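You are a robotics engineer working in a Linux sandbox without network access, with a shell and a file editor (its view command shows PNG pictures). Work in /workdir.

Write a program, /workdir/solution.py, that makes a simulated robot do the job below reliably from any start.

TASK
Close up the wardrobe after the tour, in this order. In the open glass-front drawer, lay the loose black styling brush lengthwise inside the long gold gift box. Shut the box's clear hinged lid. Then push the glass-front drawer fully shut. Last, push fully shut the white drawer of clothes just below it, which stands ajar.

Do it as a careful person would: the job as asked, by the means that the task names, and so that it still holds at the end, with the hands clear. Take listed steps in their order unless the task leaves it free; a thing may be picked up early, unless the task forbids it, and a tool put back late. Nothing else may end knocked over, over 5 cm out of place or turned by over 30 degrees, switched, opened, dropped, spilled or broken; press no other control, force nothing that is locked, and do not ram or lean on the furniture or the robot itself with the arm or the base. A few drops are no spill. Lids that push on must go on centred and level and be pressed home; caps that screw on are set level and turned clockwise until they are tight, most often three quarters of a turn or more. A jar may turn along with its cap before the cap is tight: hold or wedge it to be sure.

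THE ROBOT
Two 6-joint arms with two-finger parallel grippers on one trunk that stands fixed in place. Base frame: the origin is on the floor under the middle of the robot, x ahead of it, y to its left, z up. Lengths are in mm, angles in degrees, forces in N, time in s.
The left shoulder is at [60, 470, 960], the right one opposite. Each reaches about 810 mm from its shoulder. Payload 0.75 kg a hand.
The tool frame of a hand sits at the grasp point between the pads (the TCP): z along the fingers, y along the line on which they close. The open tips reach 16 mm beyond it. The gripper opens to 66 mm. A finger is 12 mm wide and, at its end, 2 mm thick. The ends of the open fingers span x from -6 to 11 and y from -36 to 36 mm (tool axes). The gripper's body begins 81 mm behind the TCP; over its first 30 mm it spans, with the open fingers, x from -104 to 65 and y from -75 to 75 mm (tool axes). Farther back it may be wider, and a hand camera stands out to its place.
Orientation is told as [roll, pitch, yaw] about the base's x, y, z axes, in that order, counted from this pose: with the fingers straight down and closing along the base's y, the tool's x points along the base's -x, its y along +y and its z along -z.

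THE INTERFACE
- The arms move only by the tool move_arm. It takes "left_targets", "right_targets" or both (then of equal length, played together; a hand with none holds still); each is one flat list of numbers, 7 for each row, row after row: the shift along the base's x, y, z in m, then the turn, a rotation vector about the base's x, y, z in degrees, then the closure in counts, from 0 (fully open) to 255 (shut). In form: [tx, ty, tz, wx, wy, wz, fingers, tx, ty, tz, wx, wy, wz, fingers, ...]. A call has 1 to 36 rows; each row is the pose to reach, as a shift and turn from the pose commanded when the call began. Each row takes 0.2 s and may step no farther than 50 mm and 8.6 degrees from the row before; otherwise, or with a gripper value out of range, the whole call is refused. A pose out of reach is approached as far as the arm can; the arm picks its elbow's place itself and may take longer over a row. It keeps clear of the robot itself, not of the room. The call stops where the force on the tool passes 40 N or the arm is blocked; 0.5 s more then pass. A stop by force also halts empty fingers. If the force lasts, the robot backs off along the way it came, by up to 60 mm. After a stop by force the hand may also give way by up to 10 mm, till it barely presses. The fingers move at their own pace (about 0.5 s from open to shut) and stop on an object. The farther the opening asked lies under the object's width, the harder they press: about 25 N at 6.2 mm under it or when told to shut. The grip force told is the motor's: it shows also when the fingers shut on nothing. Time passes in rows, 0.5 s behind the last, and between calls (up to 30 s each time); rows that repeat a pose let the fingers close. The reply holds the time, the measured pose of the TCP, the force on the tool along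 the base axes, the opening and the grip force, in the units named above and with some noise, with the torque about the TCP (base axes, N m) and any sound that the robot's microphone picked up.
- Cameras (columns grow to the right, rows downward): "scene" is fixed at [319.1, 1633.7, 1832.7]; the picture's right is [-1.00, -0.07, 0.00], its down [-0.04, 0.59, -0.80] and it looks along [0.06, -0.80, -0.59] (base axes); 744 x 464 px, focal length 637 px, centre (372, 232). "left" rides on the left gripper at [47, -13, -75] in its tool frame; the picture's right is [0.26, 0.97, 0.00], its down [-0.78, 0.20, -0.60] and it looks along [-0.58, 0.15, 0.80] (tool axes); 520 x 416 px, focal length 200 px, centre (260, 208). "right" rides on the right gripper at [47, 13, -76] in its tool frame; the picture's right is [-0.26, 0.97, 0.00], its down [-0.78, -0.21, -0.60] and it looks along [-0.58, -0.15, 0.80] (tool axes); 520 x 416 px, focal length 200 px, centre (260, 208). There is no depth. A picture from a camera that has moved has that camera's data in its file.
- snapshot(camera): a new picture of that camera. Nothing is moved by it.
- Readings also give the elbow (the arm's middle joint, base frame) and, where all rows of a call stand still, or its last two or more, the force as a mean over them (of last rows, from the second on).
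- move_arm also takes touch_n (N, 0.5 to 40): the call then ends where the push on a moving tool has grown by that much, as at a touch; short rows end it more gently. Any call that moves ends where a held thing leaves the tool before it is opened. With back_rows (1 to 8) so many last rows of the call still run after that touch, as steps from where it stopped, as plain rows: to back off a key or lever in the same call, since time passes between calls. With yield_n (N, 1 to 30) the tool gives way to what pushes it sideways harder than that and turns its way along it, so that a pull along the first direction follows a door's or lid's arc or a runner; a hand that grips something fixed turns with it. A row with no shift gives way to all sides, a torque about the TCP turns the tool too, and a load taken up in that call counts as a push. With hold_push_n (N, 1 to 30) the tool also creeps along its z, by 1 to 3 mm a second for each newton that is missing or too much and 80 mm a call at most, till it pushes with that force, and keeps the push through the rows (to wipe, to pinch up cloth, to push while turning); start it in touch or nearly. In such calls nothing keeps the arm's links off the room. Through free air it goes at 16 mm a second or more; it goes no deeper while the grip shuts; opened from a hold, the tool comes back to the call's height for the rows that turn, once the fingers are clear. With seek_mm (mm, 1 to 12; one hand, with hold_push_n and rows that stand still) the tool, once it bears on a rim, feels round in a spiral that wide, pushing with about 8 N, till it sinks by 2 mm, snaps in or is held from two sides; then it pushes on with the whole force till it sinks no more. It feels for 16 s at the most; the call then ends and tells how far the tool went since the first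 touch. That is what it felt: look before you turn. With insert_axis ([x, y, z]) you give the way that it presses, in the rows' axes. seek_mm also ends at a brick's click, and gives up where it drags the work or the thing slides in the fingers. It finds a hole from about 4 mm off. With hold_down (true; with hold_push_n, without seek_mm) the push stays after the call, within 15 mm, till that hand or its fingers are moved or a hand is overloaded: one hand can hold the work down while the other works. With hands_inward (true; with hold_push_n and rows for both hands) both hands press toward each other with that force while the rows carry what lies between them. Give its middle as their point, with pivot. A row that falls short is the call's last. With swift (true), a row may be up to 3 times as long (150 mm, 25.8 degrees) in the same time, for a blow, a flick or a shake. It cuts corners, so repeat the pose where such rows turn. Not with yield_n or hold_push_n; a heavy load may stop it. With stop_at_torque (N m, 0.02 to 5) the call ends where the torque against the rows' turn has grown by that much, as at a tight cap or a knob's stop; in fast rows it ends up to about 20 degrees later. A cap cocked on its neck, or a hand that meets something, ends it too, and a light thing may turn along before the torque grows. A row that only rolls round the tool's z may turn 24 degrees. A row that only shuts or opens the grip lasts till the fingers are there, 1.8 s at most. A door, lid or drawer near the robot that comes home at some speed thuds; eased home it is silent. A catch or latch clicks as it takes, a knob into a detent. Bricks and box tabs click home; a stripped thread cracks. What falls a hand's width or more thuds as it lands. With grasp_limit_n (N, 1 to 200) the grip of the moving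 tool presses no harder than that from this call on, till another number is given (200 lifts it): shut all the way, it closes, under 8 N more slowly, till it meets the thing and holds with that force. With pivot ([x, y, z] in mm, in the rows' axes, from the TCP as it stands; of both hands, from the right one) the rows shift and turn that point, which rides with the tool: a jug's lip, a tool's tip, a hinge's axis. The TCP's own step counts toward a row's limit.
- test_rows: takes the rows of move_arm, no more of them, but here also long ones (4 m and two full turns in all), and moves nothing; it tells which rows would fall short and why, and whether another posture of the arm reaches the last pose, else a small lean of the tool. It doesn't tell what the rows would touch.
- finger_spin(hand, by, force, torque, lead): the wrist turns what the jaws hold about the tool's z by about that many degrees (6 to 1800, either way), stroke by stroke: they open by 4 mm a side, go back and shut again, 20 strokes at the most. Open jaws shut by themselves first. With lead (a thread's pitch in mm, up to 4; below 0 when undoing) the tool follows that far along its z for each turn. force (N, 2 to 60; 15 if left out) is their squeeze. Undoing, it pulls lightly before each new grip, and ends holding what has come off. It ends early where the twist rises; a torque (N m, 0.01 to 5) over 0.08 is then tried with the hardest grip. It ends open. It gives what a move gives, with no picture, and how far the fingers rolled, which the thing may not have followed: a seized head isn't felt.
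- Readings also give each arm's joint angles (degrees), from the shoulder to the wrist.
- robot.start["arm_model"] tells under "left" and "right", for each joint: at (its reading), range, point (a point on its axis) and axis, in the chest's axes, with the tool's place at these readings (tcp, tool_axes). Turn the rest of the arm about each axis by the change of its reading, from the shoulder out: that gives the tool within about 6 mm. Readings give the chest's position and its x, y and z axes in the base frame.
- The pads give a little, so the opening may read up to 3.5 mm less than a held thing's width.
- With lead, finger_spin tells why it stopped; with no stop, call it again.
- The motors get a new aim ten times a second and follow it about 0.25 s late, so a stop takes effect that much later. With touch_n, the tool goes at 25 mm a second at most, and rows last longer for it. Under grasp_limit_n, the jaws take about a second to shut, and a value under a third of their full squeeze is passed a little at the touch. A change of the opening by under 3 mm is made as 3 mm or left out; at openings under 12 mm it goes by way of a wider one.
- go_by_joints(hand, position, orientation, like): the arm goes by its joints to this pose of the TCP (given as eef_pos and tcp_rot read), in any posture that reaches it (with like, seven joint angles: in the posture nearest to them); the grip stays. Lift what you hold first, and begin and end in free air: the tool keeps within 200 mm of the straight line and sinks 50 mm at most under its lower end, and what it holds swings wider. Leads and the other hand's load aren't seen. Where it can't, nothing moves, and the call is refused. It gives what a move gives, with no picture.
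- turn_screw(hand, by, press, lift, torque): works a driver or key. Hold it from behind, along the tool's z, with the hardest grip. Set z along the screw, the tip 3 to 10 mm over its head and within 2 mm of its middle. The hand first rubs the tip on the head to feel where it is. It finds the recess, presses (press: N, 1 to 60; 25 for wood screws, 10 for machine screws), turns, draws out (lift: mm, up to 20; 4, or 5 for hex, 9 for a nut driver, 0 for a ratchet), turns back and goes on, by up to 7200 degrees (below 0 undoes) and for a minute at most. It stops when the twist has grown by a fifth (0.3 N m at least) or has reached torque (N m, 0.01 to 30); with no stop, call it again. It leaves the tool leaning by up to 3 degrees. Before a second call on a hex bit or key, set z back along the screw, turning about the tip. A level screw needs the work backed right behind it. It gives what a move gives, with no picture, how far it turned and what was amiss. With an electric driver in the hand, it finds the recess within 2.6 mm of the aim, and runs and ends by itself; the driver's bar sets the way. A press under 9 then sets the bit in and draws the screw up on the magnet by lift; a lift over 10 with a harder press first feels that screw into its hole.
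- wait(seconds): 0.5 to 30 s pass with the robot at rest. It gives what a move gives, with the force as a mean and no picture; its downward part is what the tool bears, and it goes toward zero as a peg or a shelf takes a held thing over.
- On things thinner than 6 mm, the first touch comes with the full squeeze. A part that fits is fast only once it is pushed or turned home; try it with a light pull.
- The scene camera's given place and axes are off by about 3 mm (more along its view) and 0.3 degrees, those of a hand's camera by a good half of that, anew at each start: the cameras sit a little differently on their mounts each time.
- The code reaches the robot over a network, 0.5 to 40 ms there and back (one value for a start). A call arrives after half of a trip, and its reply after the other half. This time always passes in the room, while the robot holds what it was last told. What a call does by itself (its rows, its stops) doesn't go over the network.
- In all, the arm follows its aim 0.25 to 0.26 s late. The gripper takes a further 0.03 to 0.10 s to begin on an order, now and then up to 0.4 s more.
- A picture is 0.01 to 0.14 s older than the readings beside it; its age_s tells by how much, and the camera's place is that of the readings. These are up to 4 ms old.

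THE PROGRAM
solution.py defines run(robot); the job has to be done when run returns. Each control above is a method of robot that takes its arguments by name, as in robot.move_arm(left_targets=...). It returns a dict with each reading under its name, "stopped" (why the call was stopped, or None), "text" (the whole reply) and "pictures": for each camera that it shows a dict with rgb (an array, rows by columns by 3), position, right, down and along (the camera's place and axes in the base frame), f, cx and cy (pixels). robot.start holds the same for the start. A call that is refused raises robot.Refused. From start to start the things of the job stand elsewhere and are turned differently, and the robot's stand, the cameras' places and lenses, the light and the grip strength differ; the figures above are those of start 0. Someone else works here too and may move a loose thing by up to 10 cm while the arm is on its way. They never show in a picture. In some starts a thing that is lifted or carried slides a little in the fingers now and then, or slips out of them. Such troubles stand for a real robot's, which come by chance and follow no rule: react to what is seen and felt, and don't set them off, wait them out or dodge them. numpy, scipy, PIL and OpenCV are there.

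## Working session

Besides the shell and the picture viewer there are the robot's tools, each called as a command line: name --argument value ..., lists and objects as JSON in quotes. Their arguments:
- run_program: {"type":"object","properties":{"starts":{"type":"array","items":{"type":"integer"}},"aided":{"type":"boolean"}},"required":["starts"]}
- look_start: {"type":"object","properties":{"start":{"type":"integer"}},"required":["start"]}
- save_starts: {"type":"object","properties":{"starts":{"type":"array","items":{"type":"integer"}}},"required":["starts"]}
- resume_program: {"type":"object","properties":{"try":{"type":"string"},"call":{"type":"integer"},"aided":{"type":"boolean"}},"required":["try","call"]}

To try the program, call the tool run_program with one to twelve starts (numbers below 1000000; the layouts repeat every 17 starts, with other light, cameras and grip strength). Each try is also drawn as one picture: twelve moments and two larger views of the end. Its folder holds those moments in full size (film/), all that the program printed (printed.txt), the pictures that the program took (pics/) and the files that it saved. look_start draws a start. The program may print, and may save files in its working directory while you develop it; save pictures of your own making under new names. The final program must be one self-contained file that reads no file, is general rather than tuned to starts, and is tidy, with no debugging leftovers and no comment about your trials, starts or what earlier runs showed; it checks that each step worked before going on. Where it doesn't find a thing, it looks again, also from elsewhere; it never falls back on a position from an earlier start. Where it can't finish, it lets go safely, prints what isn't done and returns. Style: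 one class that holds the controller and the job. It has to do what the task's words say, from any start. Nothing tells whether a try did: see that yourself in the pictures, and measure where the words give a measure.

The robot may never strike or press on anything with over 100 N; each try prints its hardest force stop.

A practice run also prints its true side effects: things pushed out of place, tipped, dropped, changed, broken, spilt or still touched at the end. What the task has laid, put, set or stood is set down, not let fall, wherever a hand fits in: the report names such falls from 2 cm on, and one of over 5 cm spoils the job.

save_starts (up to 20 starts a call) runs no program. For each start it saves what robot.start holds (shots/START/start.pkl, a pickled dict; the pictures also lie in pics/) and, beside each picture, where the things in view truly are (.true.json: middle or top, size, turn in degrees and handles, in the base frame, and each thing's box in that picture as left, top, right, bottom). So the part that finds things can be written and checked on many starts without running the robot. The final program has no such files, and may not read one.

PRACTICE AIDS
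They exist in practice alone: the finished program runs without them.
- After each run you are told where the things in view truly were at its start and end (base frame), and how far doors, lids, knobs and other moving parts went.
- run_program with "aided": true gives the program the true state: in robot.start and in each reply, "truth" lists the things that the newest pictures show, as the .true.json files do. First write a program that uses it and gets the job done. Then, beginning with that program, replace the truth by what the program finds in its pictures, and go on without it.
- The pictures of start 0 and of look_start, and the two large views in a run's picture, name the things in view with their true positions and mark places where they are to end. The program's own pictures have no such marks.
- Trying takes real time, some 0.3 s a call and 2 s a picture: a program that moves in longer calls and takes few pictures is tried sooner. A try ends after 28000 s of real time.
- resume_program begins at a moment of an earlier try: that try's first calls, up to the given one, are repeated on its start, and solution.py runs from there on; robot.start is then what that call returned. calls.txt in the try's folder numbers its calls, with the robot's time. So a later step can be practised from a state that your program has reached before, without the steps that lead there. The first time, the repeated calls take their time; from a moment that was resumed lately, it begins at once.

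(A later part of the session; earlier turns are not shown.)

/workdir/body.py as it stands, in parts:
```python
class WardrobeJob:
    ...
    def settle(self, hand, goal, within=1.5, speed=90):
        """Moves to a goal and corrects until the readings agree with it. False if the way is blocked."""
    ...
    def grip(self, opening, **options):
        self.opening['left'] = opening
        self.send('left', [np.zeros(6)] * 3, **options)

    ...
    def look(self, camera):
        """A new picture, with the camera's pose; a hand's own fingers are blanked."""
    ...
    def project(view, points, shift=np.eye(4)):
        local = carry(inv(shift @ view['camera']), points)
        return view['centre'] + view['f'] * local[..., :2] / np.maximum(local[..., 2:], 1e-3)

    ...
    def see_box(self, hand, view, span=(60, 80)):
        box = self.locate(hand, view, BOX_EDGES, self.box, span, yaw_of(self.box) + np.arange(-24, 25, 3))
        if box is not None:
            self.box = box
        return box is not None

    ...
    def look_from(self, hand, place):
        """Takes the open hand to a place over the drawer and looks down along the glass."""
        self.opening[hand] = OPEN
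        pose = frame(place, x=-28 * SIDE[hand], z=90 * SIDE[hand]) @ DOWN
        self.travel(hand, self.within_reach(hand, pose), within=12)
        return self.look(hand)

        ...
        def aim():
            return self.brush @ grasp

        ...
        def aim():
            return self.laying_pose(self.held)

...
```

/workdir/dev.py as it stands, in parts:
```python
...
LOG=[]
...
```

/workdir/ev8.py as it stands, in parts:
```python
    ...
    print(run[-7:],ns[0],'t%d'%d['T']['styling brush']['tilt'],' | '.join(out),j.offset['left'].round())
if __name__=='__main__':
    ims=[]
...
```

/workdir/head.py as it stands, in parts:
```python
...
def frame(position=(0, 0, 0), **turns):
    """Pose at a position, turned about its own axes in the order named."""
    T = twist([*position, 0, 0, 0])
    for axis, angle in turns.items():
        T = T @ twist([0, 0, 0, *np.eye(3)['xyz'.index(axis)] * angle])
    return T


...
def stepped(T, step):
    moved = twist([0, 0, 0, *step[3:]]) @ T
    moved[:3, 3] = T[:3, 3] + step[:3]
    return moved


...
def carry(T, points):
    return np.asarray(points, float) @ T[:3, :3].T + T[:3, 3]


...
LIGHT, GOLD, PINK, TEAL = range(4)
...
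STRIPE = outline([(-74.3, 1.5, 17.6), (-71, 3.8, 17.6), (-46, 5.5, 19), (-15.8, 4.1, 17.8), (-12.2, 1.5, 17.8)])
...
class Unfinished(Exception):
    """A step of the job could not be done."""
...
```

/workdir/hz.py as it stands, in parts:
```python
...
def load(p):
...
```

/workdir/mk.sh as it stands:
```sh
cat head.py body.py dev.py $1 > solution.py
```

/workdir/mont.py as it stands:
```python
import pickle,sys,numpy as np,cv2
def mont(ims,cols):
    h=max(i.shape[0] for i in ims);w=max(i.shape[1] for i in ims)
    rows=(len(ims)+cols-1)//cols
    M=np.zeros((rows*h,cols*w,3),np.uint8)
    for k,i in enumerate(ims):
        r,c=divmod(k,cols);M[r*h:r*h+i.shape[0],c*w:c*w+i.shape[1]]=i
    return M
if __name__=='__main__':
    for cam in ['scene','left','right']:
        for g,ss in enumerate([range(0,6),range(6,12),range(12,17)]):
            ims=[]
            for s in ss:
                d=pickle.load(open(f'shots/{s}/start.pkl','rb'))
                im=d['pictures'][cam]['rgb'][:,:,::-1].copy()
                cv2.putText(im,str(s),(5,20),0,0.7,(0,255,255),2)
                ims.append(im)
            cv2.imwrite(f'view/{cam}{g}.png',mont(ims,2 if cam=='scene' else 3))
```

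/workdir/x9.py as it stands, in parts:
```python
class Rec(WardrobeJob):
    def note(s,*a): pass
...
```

View /workdir/v.png

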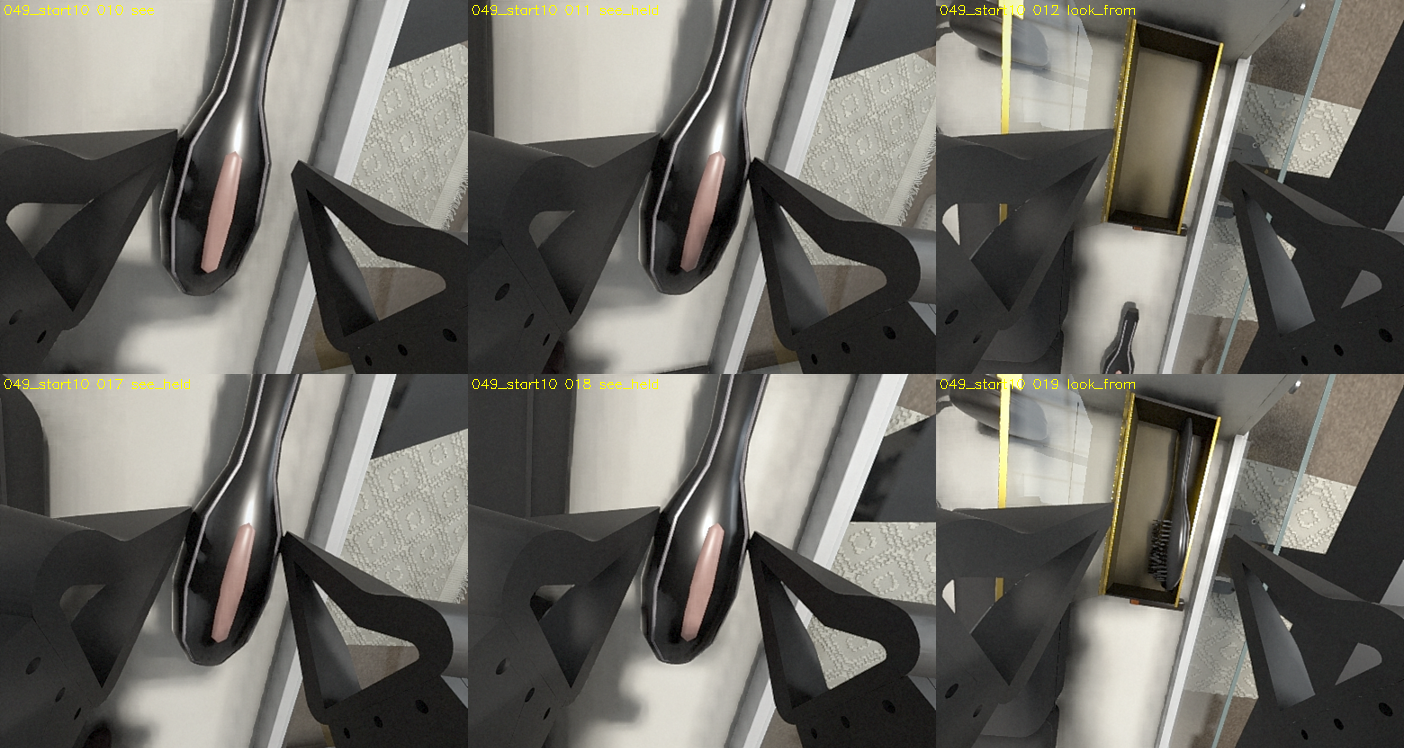

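```bash
cd /workdir; cat > x7.py <<'E'

class Drop(Dev):
    dropped=False
    def approach(s,hand,aim,see,rises):
        if s.held is not None and not s.dropped:
            s.dropped=True
            rng=np.random.default_rng(int(abs(s.drawer[:2,3].sum())*1000))
            super().approach(hand,aim,see,[55])
            dx=rng.choice([-1,1])*rng.uniform(14,30)
            g=frame((dx,rng.uniform(-5,5),rng.uniform(45,60)))@aim()
            if dx<0: g=stepped(g,np.array([0,0,0,0,8.,0]))
            s.settle(hand,g,speed=50)
            s.opening[hand]=62;s.grip(62);s.note('DROPPED %.0f'%dx);s.grip(0)
        return super().approach(hand,aim,see,rises)
    def brush_seated(s,view):
        r=super().brush_seated(view)
        if s.dropped:
            s.note('VIEW')
            v=s.look_from('left',carry(s.box,(0,45,85)));s.see_box('left',v);s.note('END')
            print([l for l in LOG if 'END' in l][-1].split('box')[-1],r)
            raise Unfinished('end')
        return r
Dev=Drop
E
sh mk.sh x7.py
```

```text
(no output)
```

run_program --starts '[301,302,303,304,305,306,307,308,309,310]' --aided true

```text
start 301: the program ran to its end; ended at 272 s after 236 calls; force stops 0; side effects: none; picture: runs/050_start301/film.png
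truly, at the start (base frame, mm): styling brush middle [356.0, 277.0, 705.0], turned 105.0 degrees; gift box middle [325.0, -131.0, 717.0], turned -88.0 degrees; gift box lid middle [389.0, -129.0, 794.0], turned to 110.0 degrees (shut 0.0, open 130.0); glass-front drawer middle [531.0, 212.0, 709.0], slid to 360.0 (shut 0.0, open 420.0); mascara tube middle [322.0, -3.0, 694.0], turned -87.0 degrees; battery case middle [494.0, 75.0, 728.0], turned -87.0 degrees; headphones middle [588.0, -131.0, 722.0], turned -88.0 degrees; microphone case middle [525.0, 421.0, 781.0], turned -84.0 degrees
truly, at the end (base frame, mm): styling brush middle [354.0, -135.0, 722.0], turned -81.0 degrees; gift box middle [358.0, -128.0, 717.0], turned -87.0 degrees; gift box lid middle [420.0, -126.0, 794.0], turned to 108.8 degrees (shut 0.0, open 130.0); glass-front drawer middle [528.0, 211.0, 709.0], slid to 362.6 (shut 0.0, open 420.0); sweater drawer middle [763.0, 221.0, 523.0], slid to 90.0 (shut 0.0, open 420.0); mascara tube middle [320.0, -3.0, 694.0], turned -87.0 degrees; battery case middle [492.0, 75.0, 728.0], turned -87.0 degrees; headphones middle [585.0, -132.0, 722.0], turned -88.0 degrees; plug charger middle [711.0, -31.0, 698.0], turned -58.0 degrees; camera middle [655.0, 117.0, 730.0], turned -78.0 degrees; wristwatch middle [787.0, -108.0, 885.0], turned 2.0 degrees; folded sweater middle [670.0, -41.0, 570.0], turned -88.0 degrees
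truly, parts that move: gift box lid turns from 0 (shut) to 130 (open) degrees: 110 at the start, 108.8 to 130 on the way, 108.8 at the end; glass-front drawer slides from 0 (shut) to 420 (open) mm: 360 at the start, 360 to 362.7 on the way, 362.6 at the end; sweater drawer slides from 0 (shut) to 420 (open) mm: 90 at the start, 90 to 90 on the way, 90 at the end
 [95.1, -332.4, 0.6] t0 lid 108.8 brush [90.8, -339.2, -83.4, 722.0] t174 False
Stopped: end. Not done: laying the brush in the gift box, shutting the box's lid, shutting the glass-front drawer, shutting the white drawer.
PLAN direct False end -1.0 x -18 tilt 12 lean -0 room 20
PLAN direct True end 1.0 x -26 tilt 30 lean 3 room 16
PLAN direct False end -1.0 x -18 tilt 6 lean -5 room 13
PLAN direct False end -1.0 x -18 tilt 12 lean 10 room 10
PLAN direct False end -1.0 x -18 tilt 12 lean 15 room 14
PLAN direct True end 1.0 x -26 tilt 25 lean 9 room 19
PLAN direct True end 1.0 x -26 tilt 25 lean 6 room 16

start 302: the program ran to its end; ended at 119 s after 117 calls; force stops 0; side effects: none; picture: runs/050_start302/film.png
truly, at the start (base frame, mm): styling brush middle [354.0, 492.0, 705.0], turned 125.0 degrees; gift box middle [313.0, 78.0, 717.0], turned -92.0 degrees; gift box lid middle [376.0, 74.0, 794.0], turned to 110.0 degrees (shut 0.0, open 130.0); glass-front drawer middle [545.0, 403.0, 709.0], slid to 360.0 (shut 0.0, open 420.0); mascara tube middle [320.0, 205.0, 694.0], turned -91.0 degrees; headphones middle [575.0, 56.0, 722.0], turned -92.0 degrees; microphone case middle [555.0, 613.0, 781.0], turned -88.0 degrees; battery case middle [498.0, 269.0, 728.0], turned -91.0 degrees; memory card case middle [433.0, 687.0, 708.0], turned -92.0 degrees
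truly, at the end (base frame, mm): styling brush middle [359.0, 76.0, 725.0], turned 85.0 degrees; gift box middle [342.0, 76.0, 717.0], turned -92.0 degrees; gift box lid middle [405.0, 73.0, 794.0], turned to 109.3 degrees (shut 0.0, open 130.0); glass-front drawer middle [545.0, 403.0, 709.0], slid to 360.0 (shut 0.0, open 420.0); sweater drawer middle [777.0, 394.0, 523.0], slid to 90.0 (shut 0.0, open 420.0); mascara tube middle [320.0, 205.0, 694.0], turned -91.0 degrees; battery case middle [498.0, 269.0, 728.0], turned -91.0 degrees; headphones middle [575.0, 56.0, 722.0], turned -92.0 degrees; plug charger middle [708.0, 147.0, 698.0], turned -62.0 degrees; camera middle [664.0, 298.0, 730.0], turned -82.0 degrees; wristwatch middle [775.0, 64.0, 885.0], turned -2.0 degrees
truly, parts that move: gift box lid turns from 0 (shut) to 130 (open) degrees: 110 at the start, 109.3 to 130 on the way, 109.3 at the end; glass-front drawer slides from 0 (shut) to 420 (open) mm: 360 at the start, 360 to 360 on the way, 360 at the end; sweater drawer slides from 0 (shut) to 420 (open) mm: 90 at the start, 90 to 90 on the way, 90 at the end
 [90.8, -333.9, 0.0] t0 lid 109.3 brush [107.8, -333.3, 87.0, 725.0] t0 True
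Stopped: end. Not done: laying the brush in the gift box, shutting the box's lid, shutting the glass-front drawer, shutting the white drawer.
PLAN direct False end -1.0 x -20 tilt -6 lean 0 room 21
PLAN direct True end -1.0 x -16 tilt 25 lean -3 room 22
PLAN direct False end -1.0 x -18 tilt 6 lean 15 room 10
PLAN direct True end -1.0 x -16 tilt 25 lean -3 room 21

start 303: the program ran to its end; ended at 107 s after 96 calls; force stops 0; side effects: none; picture: runs/050_start303/film.png
truly, at the start (base frame, mm): styling brush middle [337.0, 179.0, 705.0], turned -102.0 degrees; gift box middle [288.0, -149.0, 717.0], turned -89.0 degrees; gift box lid middle [351.0, -150.0, 794.0], turned to 110.0 degrees (shut 0.0, open 130.0); glass-front drawer middle [504.0, 187.0, 709.0], slid to 360.0 (shut 0.0, open 420.0); microphone case middle [505.0, 397.0, 781.0], turned -85.0 degrees; battery case middle [463.0, 51.0, 728.0], turned -88.0 degrees; mascara tube middle [289.0, -21.0, 694.0], turned -88.0 degrees; rolled socks middle [767.0, 239.0, 905.0], turned -60.0 degrees; ring light case middle [575.0, 402.0, 723.0], turned -89.0 degrees; camera middle [628.0, 88.0, 730.0], turned -79.0 degrees; memory card case middle [379.0, 465.0, 708.0], turned -89.0 degrees; headphones middle [550.0, -158.0, 722.0], turned -89.0 degrees; rolled belt middle [798.0, 59.0, 899.0], turned -79.0 degrees; sock drawer middle [826.0, 190.0, 912.0], slid to 0.0 (shut 0.0, open 420.0)
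truly, at the end (base frame, mm): styling brush middle [319.0, -143.0, 730.0], turned -73.0 degrees; gift box middle [322.0, -148.0, 717.0], turned -89.0 degrees; gift box lid middle [399.0, -148.0, 786.0], turned to 130.0 degrees (shut 0.0, open 130.0); glass-front drawer middle [504.0, 187.0, 709.0], slid to 360.0 (shut 0.0, open 420.0); sweater drawer middle [736.0, 189.0, 523.0], slid to 90.0 (shut 0.0, open 420.0); mascara tube middle [289.0, -21.0, 694.0], turned -88.0 degrees; battery case middle [463.0, 51.0, 728.0], turned -88.0 degrees; headphones middle [550.0, -158.0, 722.0], turned -89.0 degrees; plug charger middle [679.0, -62.0, 698.0], turned -59.0 degrees; camera middle [628.0, 88.0, 730.0], turned -79.0 degrees; wristwatch middle [750.0, -141.0, 885.0], turned 1.0 degrees; folded sweater middle [635.0, -70.0, 570.0], turned -89.0 degrees
truly, parts that move: gift box lid turns from 0 (shut) to 130 (open) degrees: 110 at the start, 110 to 130 on the way, 130 at the end; glass-front drawer slides from 0 (shut) to 420 (open) mm: 360 at the start, 360 to 360 on the way, 360 at the end; sock drawer slides from 0 (shut) to 420 (open) mm: 0 at the start, 0 to 0 on the way, 0 at the end; sweater drawer slides from 0 (shut) to 420 (open) mm: 90 at the start, 90 to 90 on the way, 90 at the end
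 [96.5, -333.1, 0.4] t0 lid 130.0 brush [93.5, -328.0, -73.6, 730.0] t58 False
Stopped: end. Not done: laying the brush in the gift box, shutting the box's lid, shutting the glass-front drawer, shutting the white drawer.
PLAN direct False end 1.0 x -23 tilt -0 lean -10 room 20
PLAN direct False end 1.0 x -20 tilt -24 lean -10 room 18
PLAN direct True end 1.0 x -26 tilt 30 lean -0 room 18

start 304: the program ran to its end; ended at 72 s after 62 calls; force stops 0; side effects: none; picture: runs/050_start304/film.png
truly, at the start (base frame, mm): styling brush middle [324.0, 340.0, 705.0], turned -87.0 degrees; gift box middle [341.0, -52.0, 717.0], turned -85.0 degrees; gift box lid middle [405.0, -48.0, 794.0], turned to 110.0 degrees (shut 0.0, open 130.0); glass-front drawer middle [529.0, 300.0, 709.0], slid to 360.0 (shut 0.0, open 420.0); rolled socks middle [677.0, 364.0, 905.0], turned -84.0 degrees; rolled socks middle [666.0, 474.0, 905.0], turned -91.0 degrees; microphone case middle [512.0, 510.0, 781.0], turned -81.0 degrees; rolled belt middle [703.0, 186.0, 899.0], turned -85.0 degrees; rolled socks middle [656.0, 583.0, 905.0], turned -98.0 degrees; mascara tube middle [332.0, 75.0, 694.0], turned -84.0 degrees; battery case middle [499.0, 162.0, 728.0], turned -84.0 degrees; ring light case middle [581.0, 521.0, 723.0], turned -85.0 degrees; memory card case middle [381.0, 567.0, 708.0], turned -85.0 degrees; headphones middle [604.0, -39.0, 722.0], turned -85.0 degrees; rolled socks middle [646.0, 693.0, 905.0], turned -105.0 degrees; camera middle [660.0, 212.0, 730.0], turned -75.0 degrees
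truly, at the end (base frame, mm): styling brush middle [373.0, -52.0, 730.0], turned -89.0 degrees; gift box middle [369.0, -51.0, 717.0], turned -85.0 degrees; gift box lid middle [447.0, -46.0, 786.0], turned to 130.0 degrees (shut 0.0, open 130.0); glass-front drawer middle [529.0, 300.0, 709.0], slid to 360.0 (shut 0.0, open 420.0); mascara tube middle [332.0, 75.0, 694.0], turned -84.0 degrees; battery case middle [499.0, 162.0, 728.0], turned -84.0 degrees; headphones middle [604.0, -39.0, 722.0], turned -85.0 degrees; rolled belt middle [703.0, 186.0, 899.0], turned -85.0 degrees; plug charger middle [724.0, 67.0, 698.0], turned -55.0 degrees; camera middle [660.0, 212.0, 730.0], turned -75.0 degrees
truly, parts that move: gift box lid turns from 0 (shut) to 130 (open) degrees: 110 at the start, 110 to 130 on the way, 130 at the end; glass-front drawer slides from 0 (shut) to 420 (open) mm: 360 at the start, 360 to 360 on the way, 360 at the end
 [90.8, -334.9, -0.2] t0 lid 130.0 brush [94.6, -336.3, -94.2, 730.0] t58 True
Stopped: end. Not done: laying the brush in the gift box, shutting the box's lid, shutting the glass-front drawer, shutting the white drawer.
PLAN direct True end 1.0 x -26 tilt 25 lean 9 room 16

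start 305: the program ran to its end; ended at 92 s after 70 calls; force stops 0; side effects: none; picture: runs/050_start305/film.png
truly, at the start (base frame, mm): styling brush middle [367.0, 327.0, 705.0], turned -108.0 degrees; gift box middle [373.0, -63.0, 717.0], turned -84.0 degrees; gift box lid middle [436.0, -58.0, 794.0], turned to 110.0 degrees (shut 0.0, open 130.0); glass-front drawer middle [558.0, 291.0, 709.0], slid to 360.0 (shut 0.0, open 420.0); battery case middle [530.0, 153.0, 728.0], turned -83.0 degrees; rolled socks middle [705.0, 356.0, 905.0], turned -83.0 degrees; microphone case middle [539.0, 500.0, 781.0], turned -80.0 degrees; mascara tube middle [363.0, 64.0, 694.0], turned -83.0 degrees; rolled belt middle [733.0, 178.0, 899.0], turned -84.0 degrees; rolled socks middle [694.0, 466.0, 905.0], turned -90.0 degrees; memory card case middle [408.0, 557.0, 708.0], turned -84.0 degrees
truly, at the end (base frame, mm): styling brush middle [388.0, -53.0, 725.0], turned -90.0 degrees; gift box middle [409.0, -58.0, 717.0], turned -82.0 degrees; gift box lid middle [486.0, -49.0, 786.0], turned to 130.0 degrees (shut 0.0, open 130.0); glass-front drawer middle [558.0, 291.0, 709.0], slid to 360.0 (shut 0.0, open 420.0); sweater drawer middle [789.0, 315.0, 523.0], slid to 90.0 (shut 0.0, open 420.0); mascara tube middle [363.0, 64.0, 694.0], turned -83.0 degrees; battery case middle [530.0, 153.0, 728.0], turned -83.0 degrees; headphones middle [635.0, -48.0, 722.0], turned -84.0 degrees; rolled belt middle [733.0, 178.0, 899.0], turned -84.0 degrees; plug charger middle [755.0, 60.0, 698.0], turned -54.0 degrees; camera middle [690.0, 204.0, 730.0], turned -74.0 degrees; wristwatch middle [833.0, -12.0, 885.0], turned 6.0 degrees
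truly, parts that move: gift box lid turns from 0 (shut) to 130 (open) degrees: 110 at the start, 110 to 130 on the way, 130 at the end; glass-front drawer slides from 0 (shut) to 420 (open) mm: 360 at the start, 360 to 360 on the way, 360 at the end; sweater drawer slides from 0 (shut) to 420 (open) mm: 90 at the start, 90 to 90 on the way, 90 at the end
 [98.7, -332.0, 2.1] t0 lid 130.0 brush [78.3, -324.9, -95.9, 725.0] t0 False
Stopped: end. Not done: laying the brush in the gift box, shutting the box's lid, shutting the glass-front drawer, shutting the white drawer.
PLAN direct True end 1.0 x -26 tilt 25 lean -9 room 18

start 306: the program ran to its end; ended at 62 s after 59 calls; force stops 0; side effects: none; picture: runs/050_start306/film.png
truly, at the start (base frame, mm): styling brush middle [409.0, 519.0, 705.0], turned -105.0 degrees; gift box middle [347.0, 149.0, 717.0], turned -95.0 degrees; gift box lid middle [410.0, 142.0, 794.0], turned to 110.0 degrees (shut 0.0, open 130.0); glass-front drawer middle [596.0, 461.0, 709.0], slid to 360.0 (shut 0.0, open 420.0); mascara tube middle [361.0, 276.0, 694.0], turned -94.0 degrees; headphones middle [607.0, 114.0, 722.0], turned -95.0 degrees; battery case middle [542.0, 330.0, 728.0], turned -94.0 degrees
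truly, at the end (base frame, mm): styling brush middle [381.0, 141.0, 728.0], turned -101.0 degrees; gift box middle [377.0, 146.0, 717.0], turned -95.0 degrees; gift box lid middle [454.0, 138.0, 786.0], turned to 130.0 degrees (shut 0.0, open 130.0); glass-front drawer middle [596.0, 461.0, 709.0], slid to 360.0 (shut 0.0, open 420.0); sweater drawer middle [827.0, 440.0, 523.0], slid to 90.0 (shut 0.0, open 420.0); mascara tube middle [361.0, 276.0, 694.0], turned -94.0 degrees; battery case middle [542.0, 330.0, 728.0], turned -94.0 degrees; headphones middle [607.0, 114.0, 722.0], turned -95.0 degrees; plug charger middle [745.0, 196.0, 698.0], turned -65.0 degrees; camera middle [709.0, 350.0, 730.0], turned -85.0 degrees; wristwatch middle [808.0, 110.0, 885.0], turned -5.0 degrees; shoe wax lid middle [670.0, -510.0, 867.0], turned -95.0 degrees; tin of shoe wax middle [670.0, -510.0, 860.0], turned -95.0 degrees
truly, parts that move: gift box lid turns from 0 (shut) to 130 (open) degrees: 110 at the start, 110 to 130 on the way, 130 at the end; glass-front drawer slides from 0 (shut) to 420 (open) mm: 360 at the start, 360 to 360 on the way, 360 at the end; sweater drawer slides from 0 (shut) to 420 (open) mm: 90 at the start, 90 to 90 on the way, 90 at the end
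 [92.9, -333.7, 0.2] t0 lid 130.0 brush [97.4, -338.3, -95.8, 728.0] t67 False
Stopped: end. Not done: laying the brush in the gift box, shutting the box's lid, shutting the glass-front drawer, shutting the white drawer.
PLAN direct True end 1.0 x -26 tilt 25 lean -0 room 19

start 307: the program ran to its end; ended at 93 s after 69 calls; force stops 0; side effects: none; picture: runs/050_start307/film.png
truly, at the start (base frame, mm): styling brush middle [316.0, 295.0, 705.0], turned -104.0 degrees; gift box middle [340.0, -88.0, 717.0], turned -85.0 degrees; gift box lid middle [403.0, -84.0, 794.0], turned to 110.0 degrees (shut 0.0, open 130.0); glass-front drawer middle [529.0, 264.0, 709.0], slid to 360.0 (shut 0.0, open 420.0); mascara tube middle [331.0, 39.0, 694.0], turned -84.0 degrees; battery case middle [499.0, 125.0, 728.0], turned -84.0 degrees; headphones middle [602.0, -76.0, 722.0], turned -85.0 degrees
truly, at the end (base frame, mm): styling brush middle [382.0, -87.0, 730.0], turned 105.0 degrees; gift box middle [371.0, -85.0, 717.0], turned -85.0 degrees; gift box lid middle [449.0, -80.0, 786.0], turned to 130.0 degrees (shut 0.0, open 130.0); glass-front drawer middle [529.0, 264.0, 709.0], slid to 360.0 (shut 0.0, open 420.0); mascara tube middle [331.0, 39.0, 694.0], turned -84.0 degrees; battery case middle [499.0, 125.0, 728.0], turned -84.0 degrees; headphones middle [602.0, -76.0, 722.0], turned -85.0 degrees; plug charger middle [723.0, 30.0, 698.0], turned -55.0 degrees; camera middle [660.0, 175.0, 730.0], turned -75.0 degrees
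truly, parts that move: gift box lid turns from 0 (shut) to 130 (open) degrees: 110 at the start, 110 to 130 on the way, 130 at the end; glass-front drawer slides from 0 (shut) to 420 (open) mm: 360 at the start, 360 to 360 on the way, 360 at the end
 [92.9, -333.1, -0.2] t0 lid 130.0 brush [103.7, -336.1, 99.8, 730.0] t58 False
Stopped: end. Not done: laying the brush in the gift box, shutting the box's lid, shutting the glass-front drawer, shutting the white drawer.
PLAN direct True end 1.0 x -26 tilt 25 lean 6 room 16
PLAN direct True end -1.0 x -16 tilt 30 lean 6 room 18

start 308: the program ran to its end; ended at 97 s after 74 calls; force stops 0; side effects: none; picture: runs/050_start308/film.png
truly, at the start (base frame, mm): styling brush middle [335.0, 258.0, 705.0], turned 132.0 degrees; gift box middle [356.0, -124.0, 717.0], turned -85.0 degrees; gift box lid middle [419.0, -119.0, 794.0], turned to 110.0 degrees (shut 0.0, open 130.0); glass-front drawer middle [544.0, 228.0, 709.0], slid to 360.0 (shut 0.0, open 420.0); mascara tube middle [346.0, 3.0, 694.0], turned -84.0 degrees; headphones middle [618.0, -112.0, 722.0], turned -85.0 degrees; battery case middle [514.0, 90.0, 728.0], turned -84.0 degrees
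truly, at the end (base frame, mm): styling brush middle [407.0, -132.0, 730.0], turned -83.0 degrees; gift box middle [388.0, -129.0, 717.0], turned -84.0 degrees; gift box lid middle [465.0, -122.0, 786.0], turned to 130.0 degrees (shut 0.0, open 130.0); glass-front drawer middle [544.0, 228.0, 709.0], slid to 360.0 (shut 0.0, open 420.0); sweater drawer middle [775.0, 249.0, 523.0], slid to 90.0 (shut 0.0, open 420.0); mascara tube middle [346.0, 3.0, 694.0], turned -84.0 degrees; battery case middle [514.0, 90.0, 728.0], turned -84.0 degrees; headphones middle [618.0, -112.0, 722.0], turned -85.0 degrees; plug charger middle [739.0, -5.0, 698.0], turned -55.0 degrees; camera middle [675.0, 140.0, 730.0], turned -75.0 degrees
truly, parts that move: gift box lid turns from 0 (shut) to 130 (open) degrees: 110 at the start, 110 to 130 on the way, 130 at the end; glass-front drawer slides from 0 (shut) to 420 (open) mm: 360 at the start, 360 to 360 on the way, 360 at the end; sweater drawer slides from 0 (shut) to 420 (open) mm: 90 at the start, 90 to 90 on the way, 90 at the end
 [94.2, -341.2, 0.8] t0 lid 130.0 brush [112.8, -346.0, -88.2, 730.0] t58 True
Stopped: end. Not done: laying the brush in the gift box, shutting the box's lid, shutting the glass-front drawer, shutting the white drawer.
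PLAN direct False end -1.0 x -20 tilt -6 lean 10 room 20
PLAN direct True end 1.0 x -26 tilt 30 lean -0 room 17

start 309: the program ran to its end; ended at 135 s after 116 calls; force stops 0; side effects: none; picture: runs/050_start309/film.png
truly, at the start (base frame, mm): styling brush middle [359.0, 314.0, 705.0], turned 109.0 degrees; gift box middle [322.0, -130.0, 717.0], turned -88.0 degrees; gift box lid middle [385.0, -129.0, 794.0], turned to 110.0 degrees (shut 0.0, open 130.0); glass-front drawer middle [528.0, 212.0, 709.0], slid to 360.0 (shut 0.0, open 420.0); battery case middle [491.0, 76.0, 728.0], turned -87.0 degrees; microphone case middle [522.0, 422.0, 781.0], turned -84.0 degrees; mascara tube middle [319.0, -2.0, 694.0], turned -87.0 degrees; camera middle [654.0, 117.0, 730.0], turned -78.0 degrees; memory card case middle [394.0, 487.0, 708.0], turned -88.0 degrees; ring light case middle [592.0, 430.0, 723.0], turned -88.0 degrees; rolled socks middle [788.0, 273.0, 905.0], turned -59.0 degrees; headphones middle [585.0, -131.0, 722.0], turned -88.0 degrees
truly, at the end (base frame, mm): styling brush middle [372.0, -122.0, 725.0], turned -81.0 degrees; gift box middle [352.0, -128.0, 717.0], turned -88.0 degrees; gift box lid middle [430.0, -127.0, 786.0], turned to 130.0 degrees (shut 0.0, open 130.0); glass-front drawer middle [528.0, 212.0, 709.0], slid to 360.0 (shut 0.0, open 420.0); sweater drawer middle [759.0, 222.0, 523.0], slid to 90.0 (shut 0.0, open 420.0); mascara tube middle [319.0, -2.0, 694.0], turned -87.0 degrees; battery case middle [491.0, 76.0, 728.0], turned -87.0 degrees; headphones middle [585.0, -131.0, 722.0], turned -88.0 degrees; plug charger middle [711.0, -31.0, 698.0], turned -58.0 degrees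; camera middle [654.0, 117.0, 730.0], turned -78.0 degrees; folded sweater middle [667.0, -40.0, 570.0], turned -88.0 degrees
truly, parts that move: gift box lid turns from 0 (shut) to 130 (open) degrees: 110 at the start, 110 to 130 on the way, 130 at the end; glass-front drawer slides from 0 (shut) to 420 (open) mm: 360 at the start, 360 to 360 on the way, 360 at the end; sweater drawer slides from 0 (shut) to 420 (open) mm: 90 at the start, 90 to 90 on the way, 90 at the end
 [93.2, -332.9, -0.2] t0 lid 130.0 brush [113.4, -327.7, -83.2, 725.0] t0 True
Stopped: end. Not done: laying the brush in the gift box, shutting the box's lid, shutting the glass-front drawer, shutting the white drawer.
PLAN direct False end -1.0 x -16 tilt 24 lean -0 room 13
PLAN direct False end -1.0 x -18 tilt 6 lean -0 room 11
PLAN direct True end 1.0 x -26 tilt 25 lean 3 room 21

start 310: the program ran to its end; ended at 111 s after 91 calls; force stops 0; side effects: none; picture: runs/050_start310/film.png
truly, at the start (base frame, mm): styling brush middle [372.0, 362.0, 705.0], turned -79.0 degrees; gift box middle [315.0, -35.0, 717.0], turned -94.0 degrees; gift box lid middle [378.0, -40.0, 794.0], turned to 110.0 degrees (shut 0.0, open 130.0); glass-front drawer middle [556.0, 284.0, 709.0], slid to 360.0 (shut 0.0, open 420.0); microphone case middle [572.0, 493.0, 781.0], turned -90.0 degrees; mascara tube middle [326.0, 92.0, 694.0], turned -93.0 degrees; headphones middle [576.0, -63.0, 722.0], turned -94.0 degrees; battery case middle [505.0, 152.0, 728.0], turned -93.0 degrees; memory card case middle [452.0, 571.0, 708.0], turned -94.0 degrees; ring light case middle [642.0, 493.0, 723.0], turned -94.0 degrees
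truly, at the end (base frame, mm): styling brush middle [356.0, -43.0, 725.0], turned -97.0 degrees; gift box middle [345.0, -36.0, 717.0], turned -94.0 degrees; gift box lid middle [422.0, -42.0, 786.0], turned to 130.0 degrees (shut 0.0, open 130.0); glass-front drawer middle [556.0, 284.0, 709.0], slid to 360.0 (shut 0.0, open 420.0); sweater drawer middle [787.0, 269.0, 523.0], slid to 90.0 (shut 0.0, open 420.0); mascara tube middle [326.0, 92.0, 694.0], turned -93.0 degrees; battery case middle [505.0, 152.0, 728.0], turned -93.0 degrees; headphones middle [576.0, -63.0, 722.0], turned -94.0 degrees; camera middle [672.0, 176.0, 730.0], turned -84.0 degrees
truly, parts that move: gift box lid turns from 0 (shut) to 130 (open) degrees: 110 at the start, 110 to 130 on the way, 130 at the end; glass-front drawer slides from 0 (shut) to 420 (open) mm: 360 at the start, 360 to 360 on the way, 360 at the end; sweater drawer slides from 0 (shut) to 420 (open) mm: 90 at the start, 90 to 90 on the way, 90 at the end
 [92.2, -332.7, -0.4] t0 lid 130.0 brush [103.7, -339.0, -93.4, 725.0] t0 True
Stopped: end. Not done: laying the brush in the gift box, shutting the box's lid, shutting the glass-front drawer, shutting the white drawer.
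PLAN direct True end -1.0 x -16 tilt 25 lean -0 room 18
PLAN direct True end 1.0 x -26 tilt 25 lean 9 room 18
PLAN direct True end 1.0 x -26 tilt 25 lean 6 room 18
```

```bash
cd /workdir; cat > rb.py <<'E'
from hz import *
def rect(j,view,img,z=-20,s=2):
    xs,ys=np.arange(-55,55,1/s),np.arange(-120,120,1/s)
    g=np.stack(np.meshgrid(xs,ys,[z],indexing='xy'),-1)[:,:,0]
    px=j.project(view,carry(j.box,g)).astype(np.float32)-.5
    return cv2.remap(img,px,None,cv2.INTER_CUBIC)
def boxview(p):
    j,d=load(p);v=j.look(d['cam']);ok=j.see_box(d['cam'],v);return j,d,v,ok
if __name__=='__main__':
  rows=[[],[],[]]
  for r in sorted(glob.glob('runs/050_*')):
    ps=sorted(glob.glob(r+'/p*.pkl'))[-2:]
    for k,p in enumerate(ps):
        j,d,v,ok=boxview(p)
        im=rect(j,v,((d['pic']['rgb'][:,:,::-1]/255.)**.6*255).astype(np.uint8),s=1.4)
        cv2.putText(im,r[-3:]+' t%d'%d['T']['styling brush']['tilt'],(2,12),0,.45,(0,255,255),1);rows[k].append(im)
        if k==0:
            g=rect(j,v,np.nan_to_num(v['maps'][GOLD]),s=1.4);rows[2].append(cv2.applyColorMap(np.clip((g-1.3)*160,0,255).astype(np.uint8),cv2.COLORMAP_VIRIDIS))
  cv2.imwrite('v.png',np.vstack([np.hstack(x) for x in rows]))
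E
cat off.py | head -20; python rb.py
```

```text
import pickle,sys,glob,numpy as np,cv2
exec(open('head.py').read()+open('body.py').read()+open('dev.py').read())
from mont import mont
def L(p): return pickle.load(open(p,'rb'))
class Fake:
    Refused=Exception
    def __init__(s,start): s.start=start
    def snapshot(s,camera): return {'pictures':{camera:s.pic or s.start['pictures'][camera]}}
    pic=None
def job(n):
    j=WardrobeJob(Fake(L(f'shots/{n}/start.pkl')));j.note=lambda *a:None;return j
```

View /workdir/v.png

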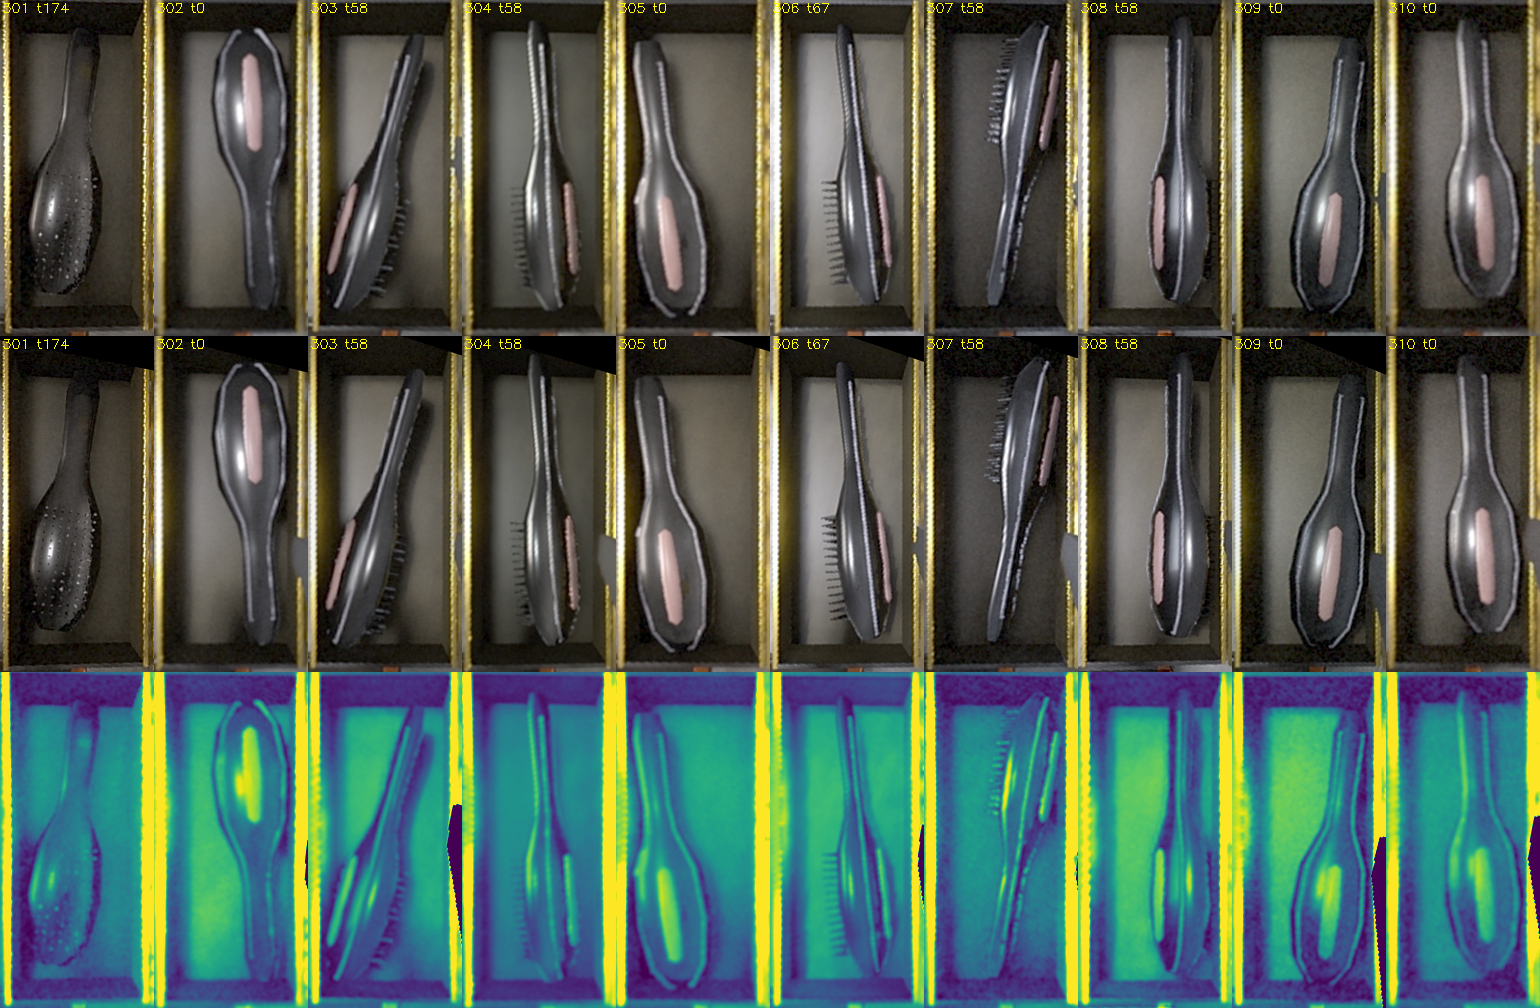

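```bash
cd /workdir; cat > tr.py <<'E'
from rb import *
rolls={'301':174,'302':0,'303':58,'304':-58,'305':0,'306':-67,'307':58,'308':58,'309':0,'310':0}
half=np.array([(-97, 10, 6), (-79.3, 21.7, 6), (-49.3, 26.8, 6), (-14, 24, 6),(13, 12.6, 4.8), (30.5, 9.9, 4.8), (80.4, 11.6, 4.5)])
a,b=float(sys.argv[1]),float(sys.argv[2])
T=half*(1,a,1)+half[:,1:2]*(0,0,b)
ims=[]
for r in sorted(glob.glob('runs/050_*'))[1:9]:
    p=sorted(glob.glob(r+'/p*.pkl'))[-1];j,d,v,ok=boxview(p)
    P=j.box@inv(d['box'])@d['brush']@frame(x=rolls[r[-3:]])
    im=cv2.resize(((d['pic']['rgb'][:,:,::-1]/255.)**.6*255).astype(np.uint8),None,fx=2,fy=2,interpolation=cv2.INTER_CUBIC)
    for pts,c in((T,(0,0,255)),(T*(1,-1,1),(0,255,0)),(STRIPE,(255,0,0))):
        for q in j.project(v,carry(P,pts))*2: cv2.circle(im,tuple(q.round().astype(int).tolist()),2,c,-1)
    c=(j.project(v,j.box[:3,3])*2).astype(int);ims.append(im[0:560,c[0]-150:c[0]+150])
cv2.imwrite('v.png',np.vstack([np.hstack(ims[:4]),np.hstack(ims[4:])]))
E
python tr.py 0.88 0.27
```

```text
(no output)
```

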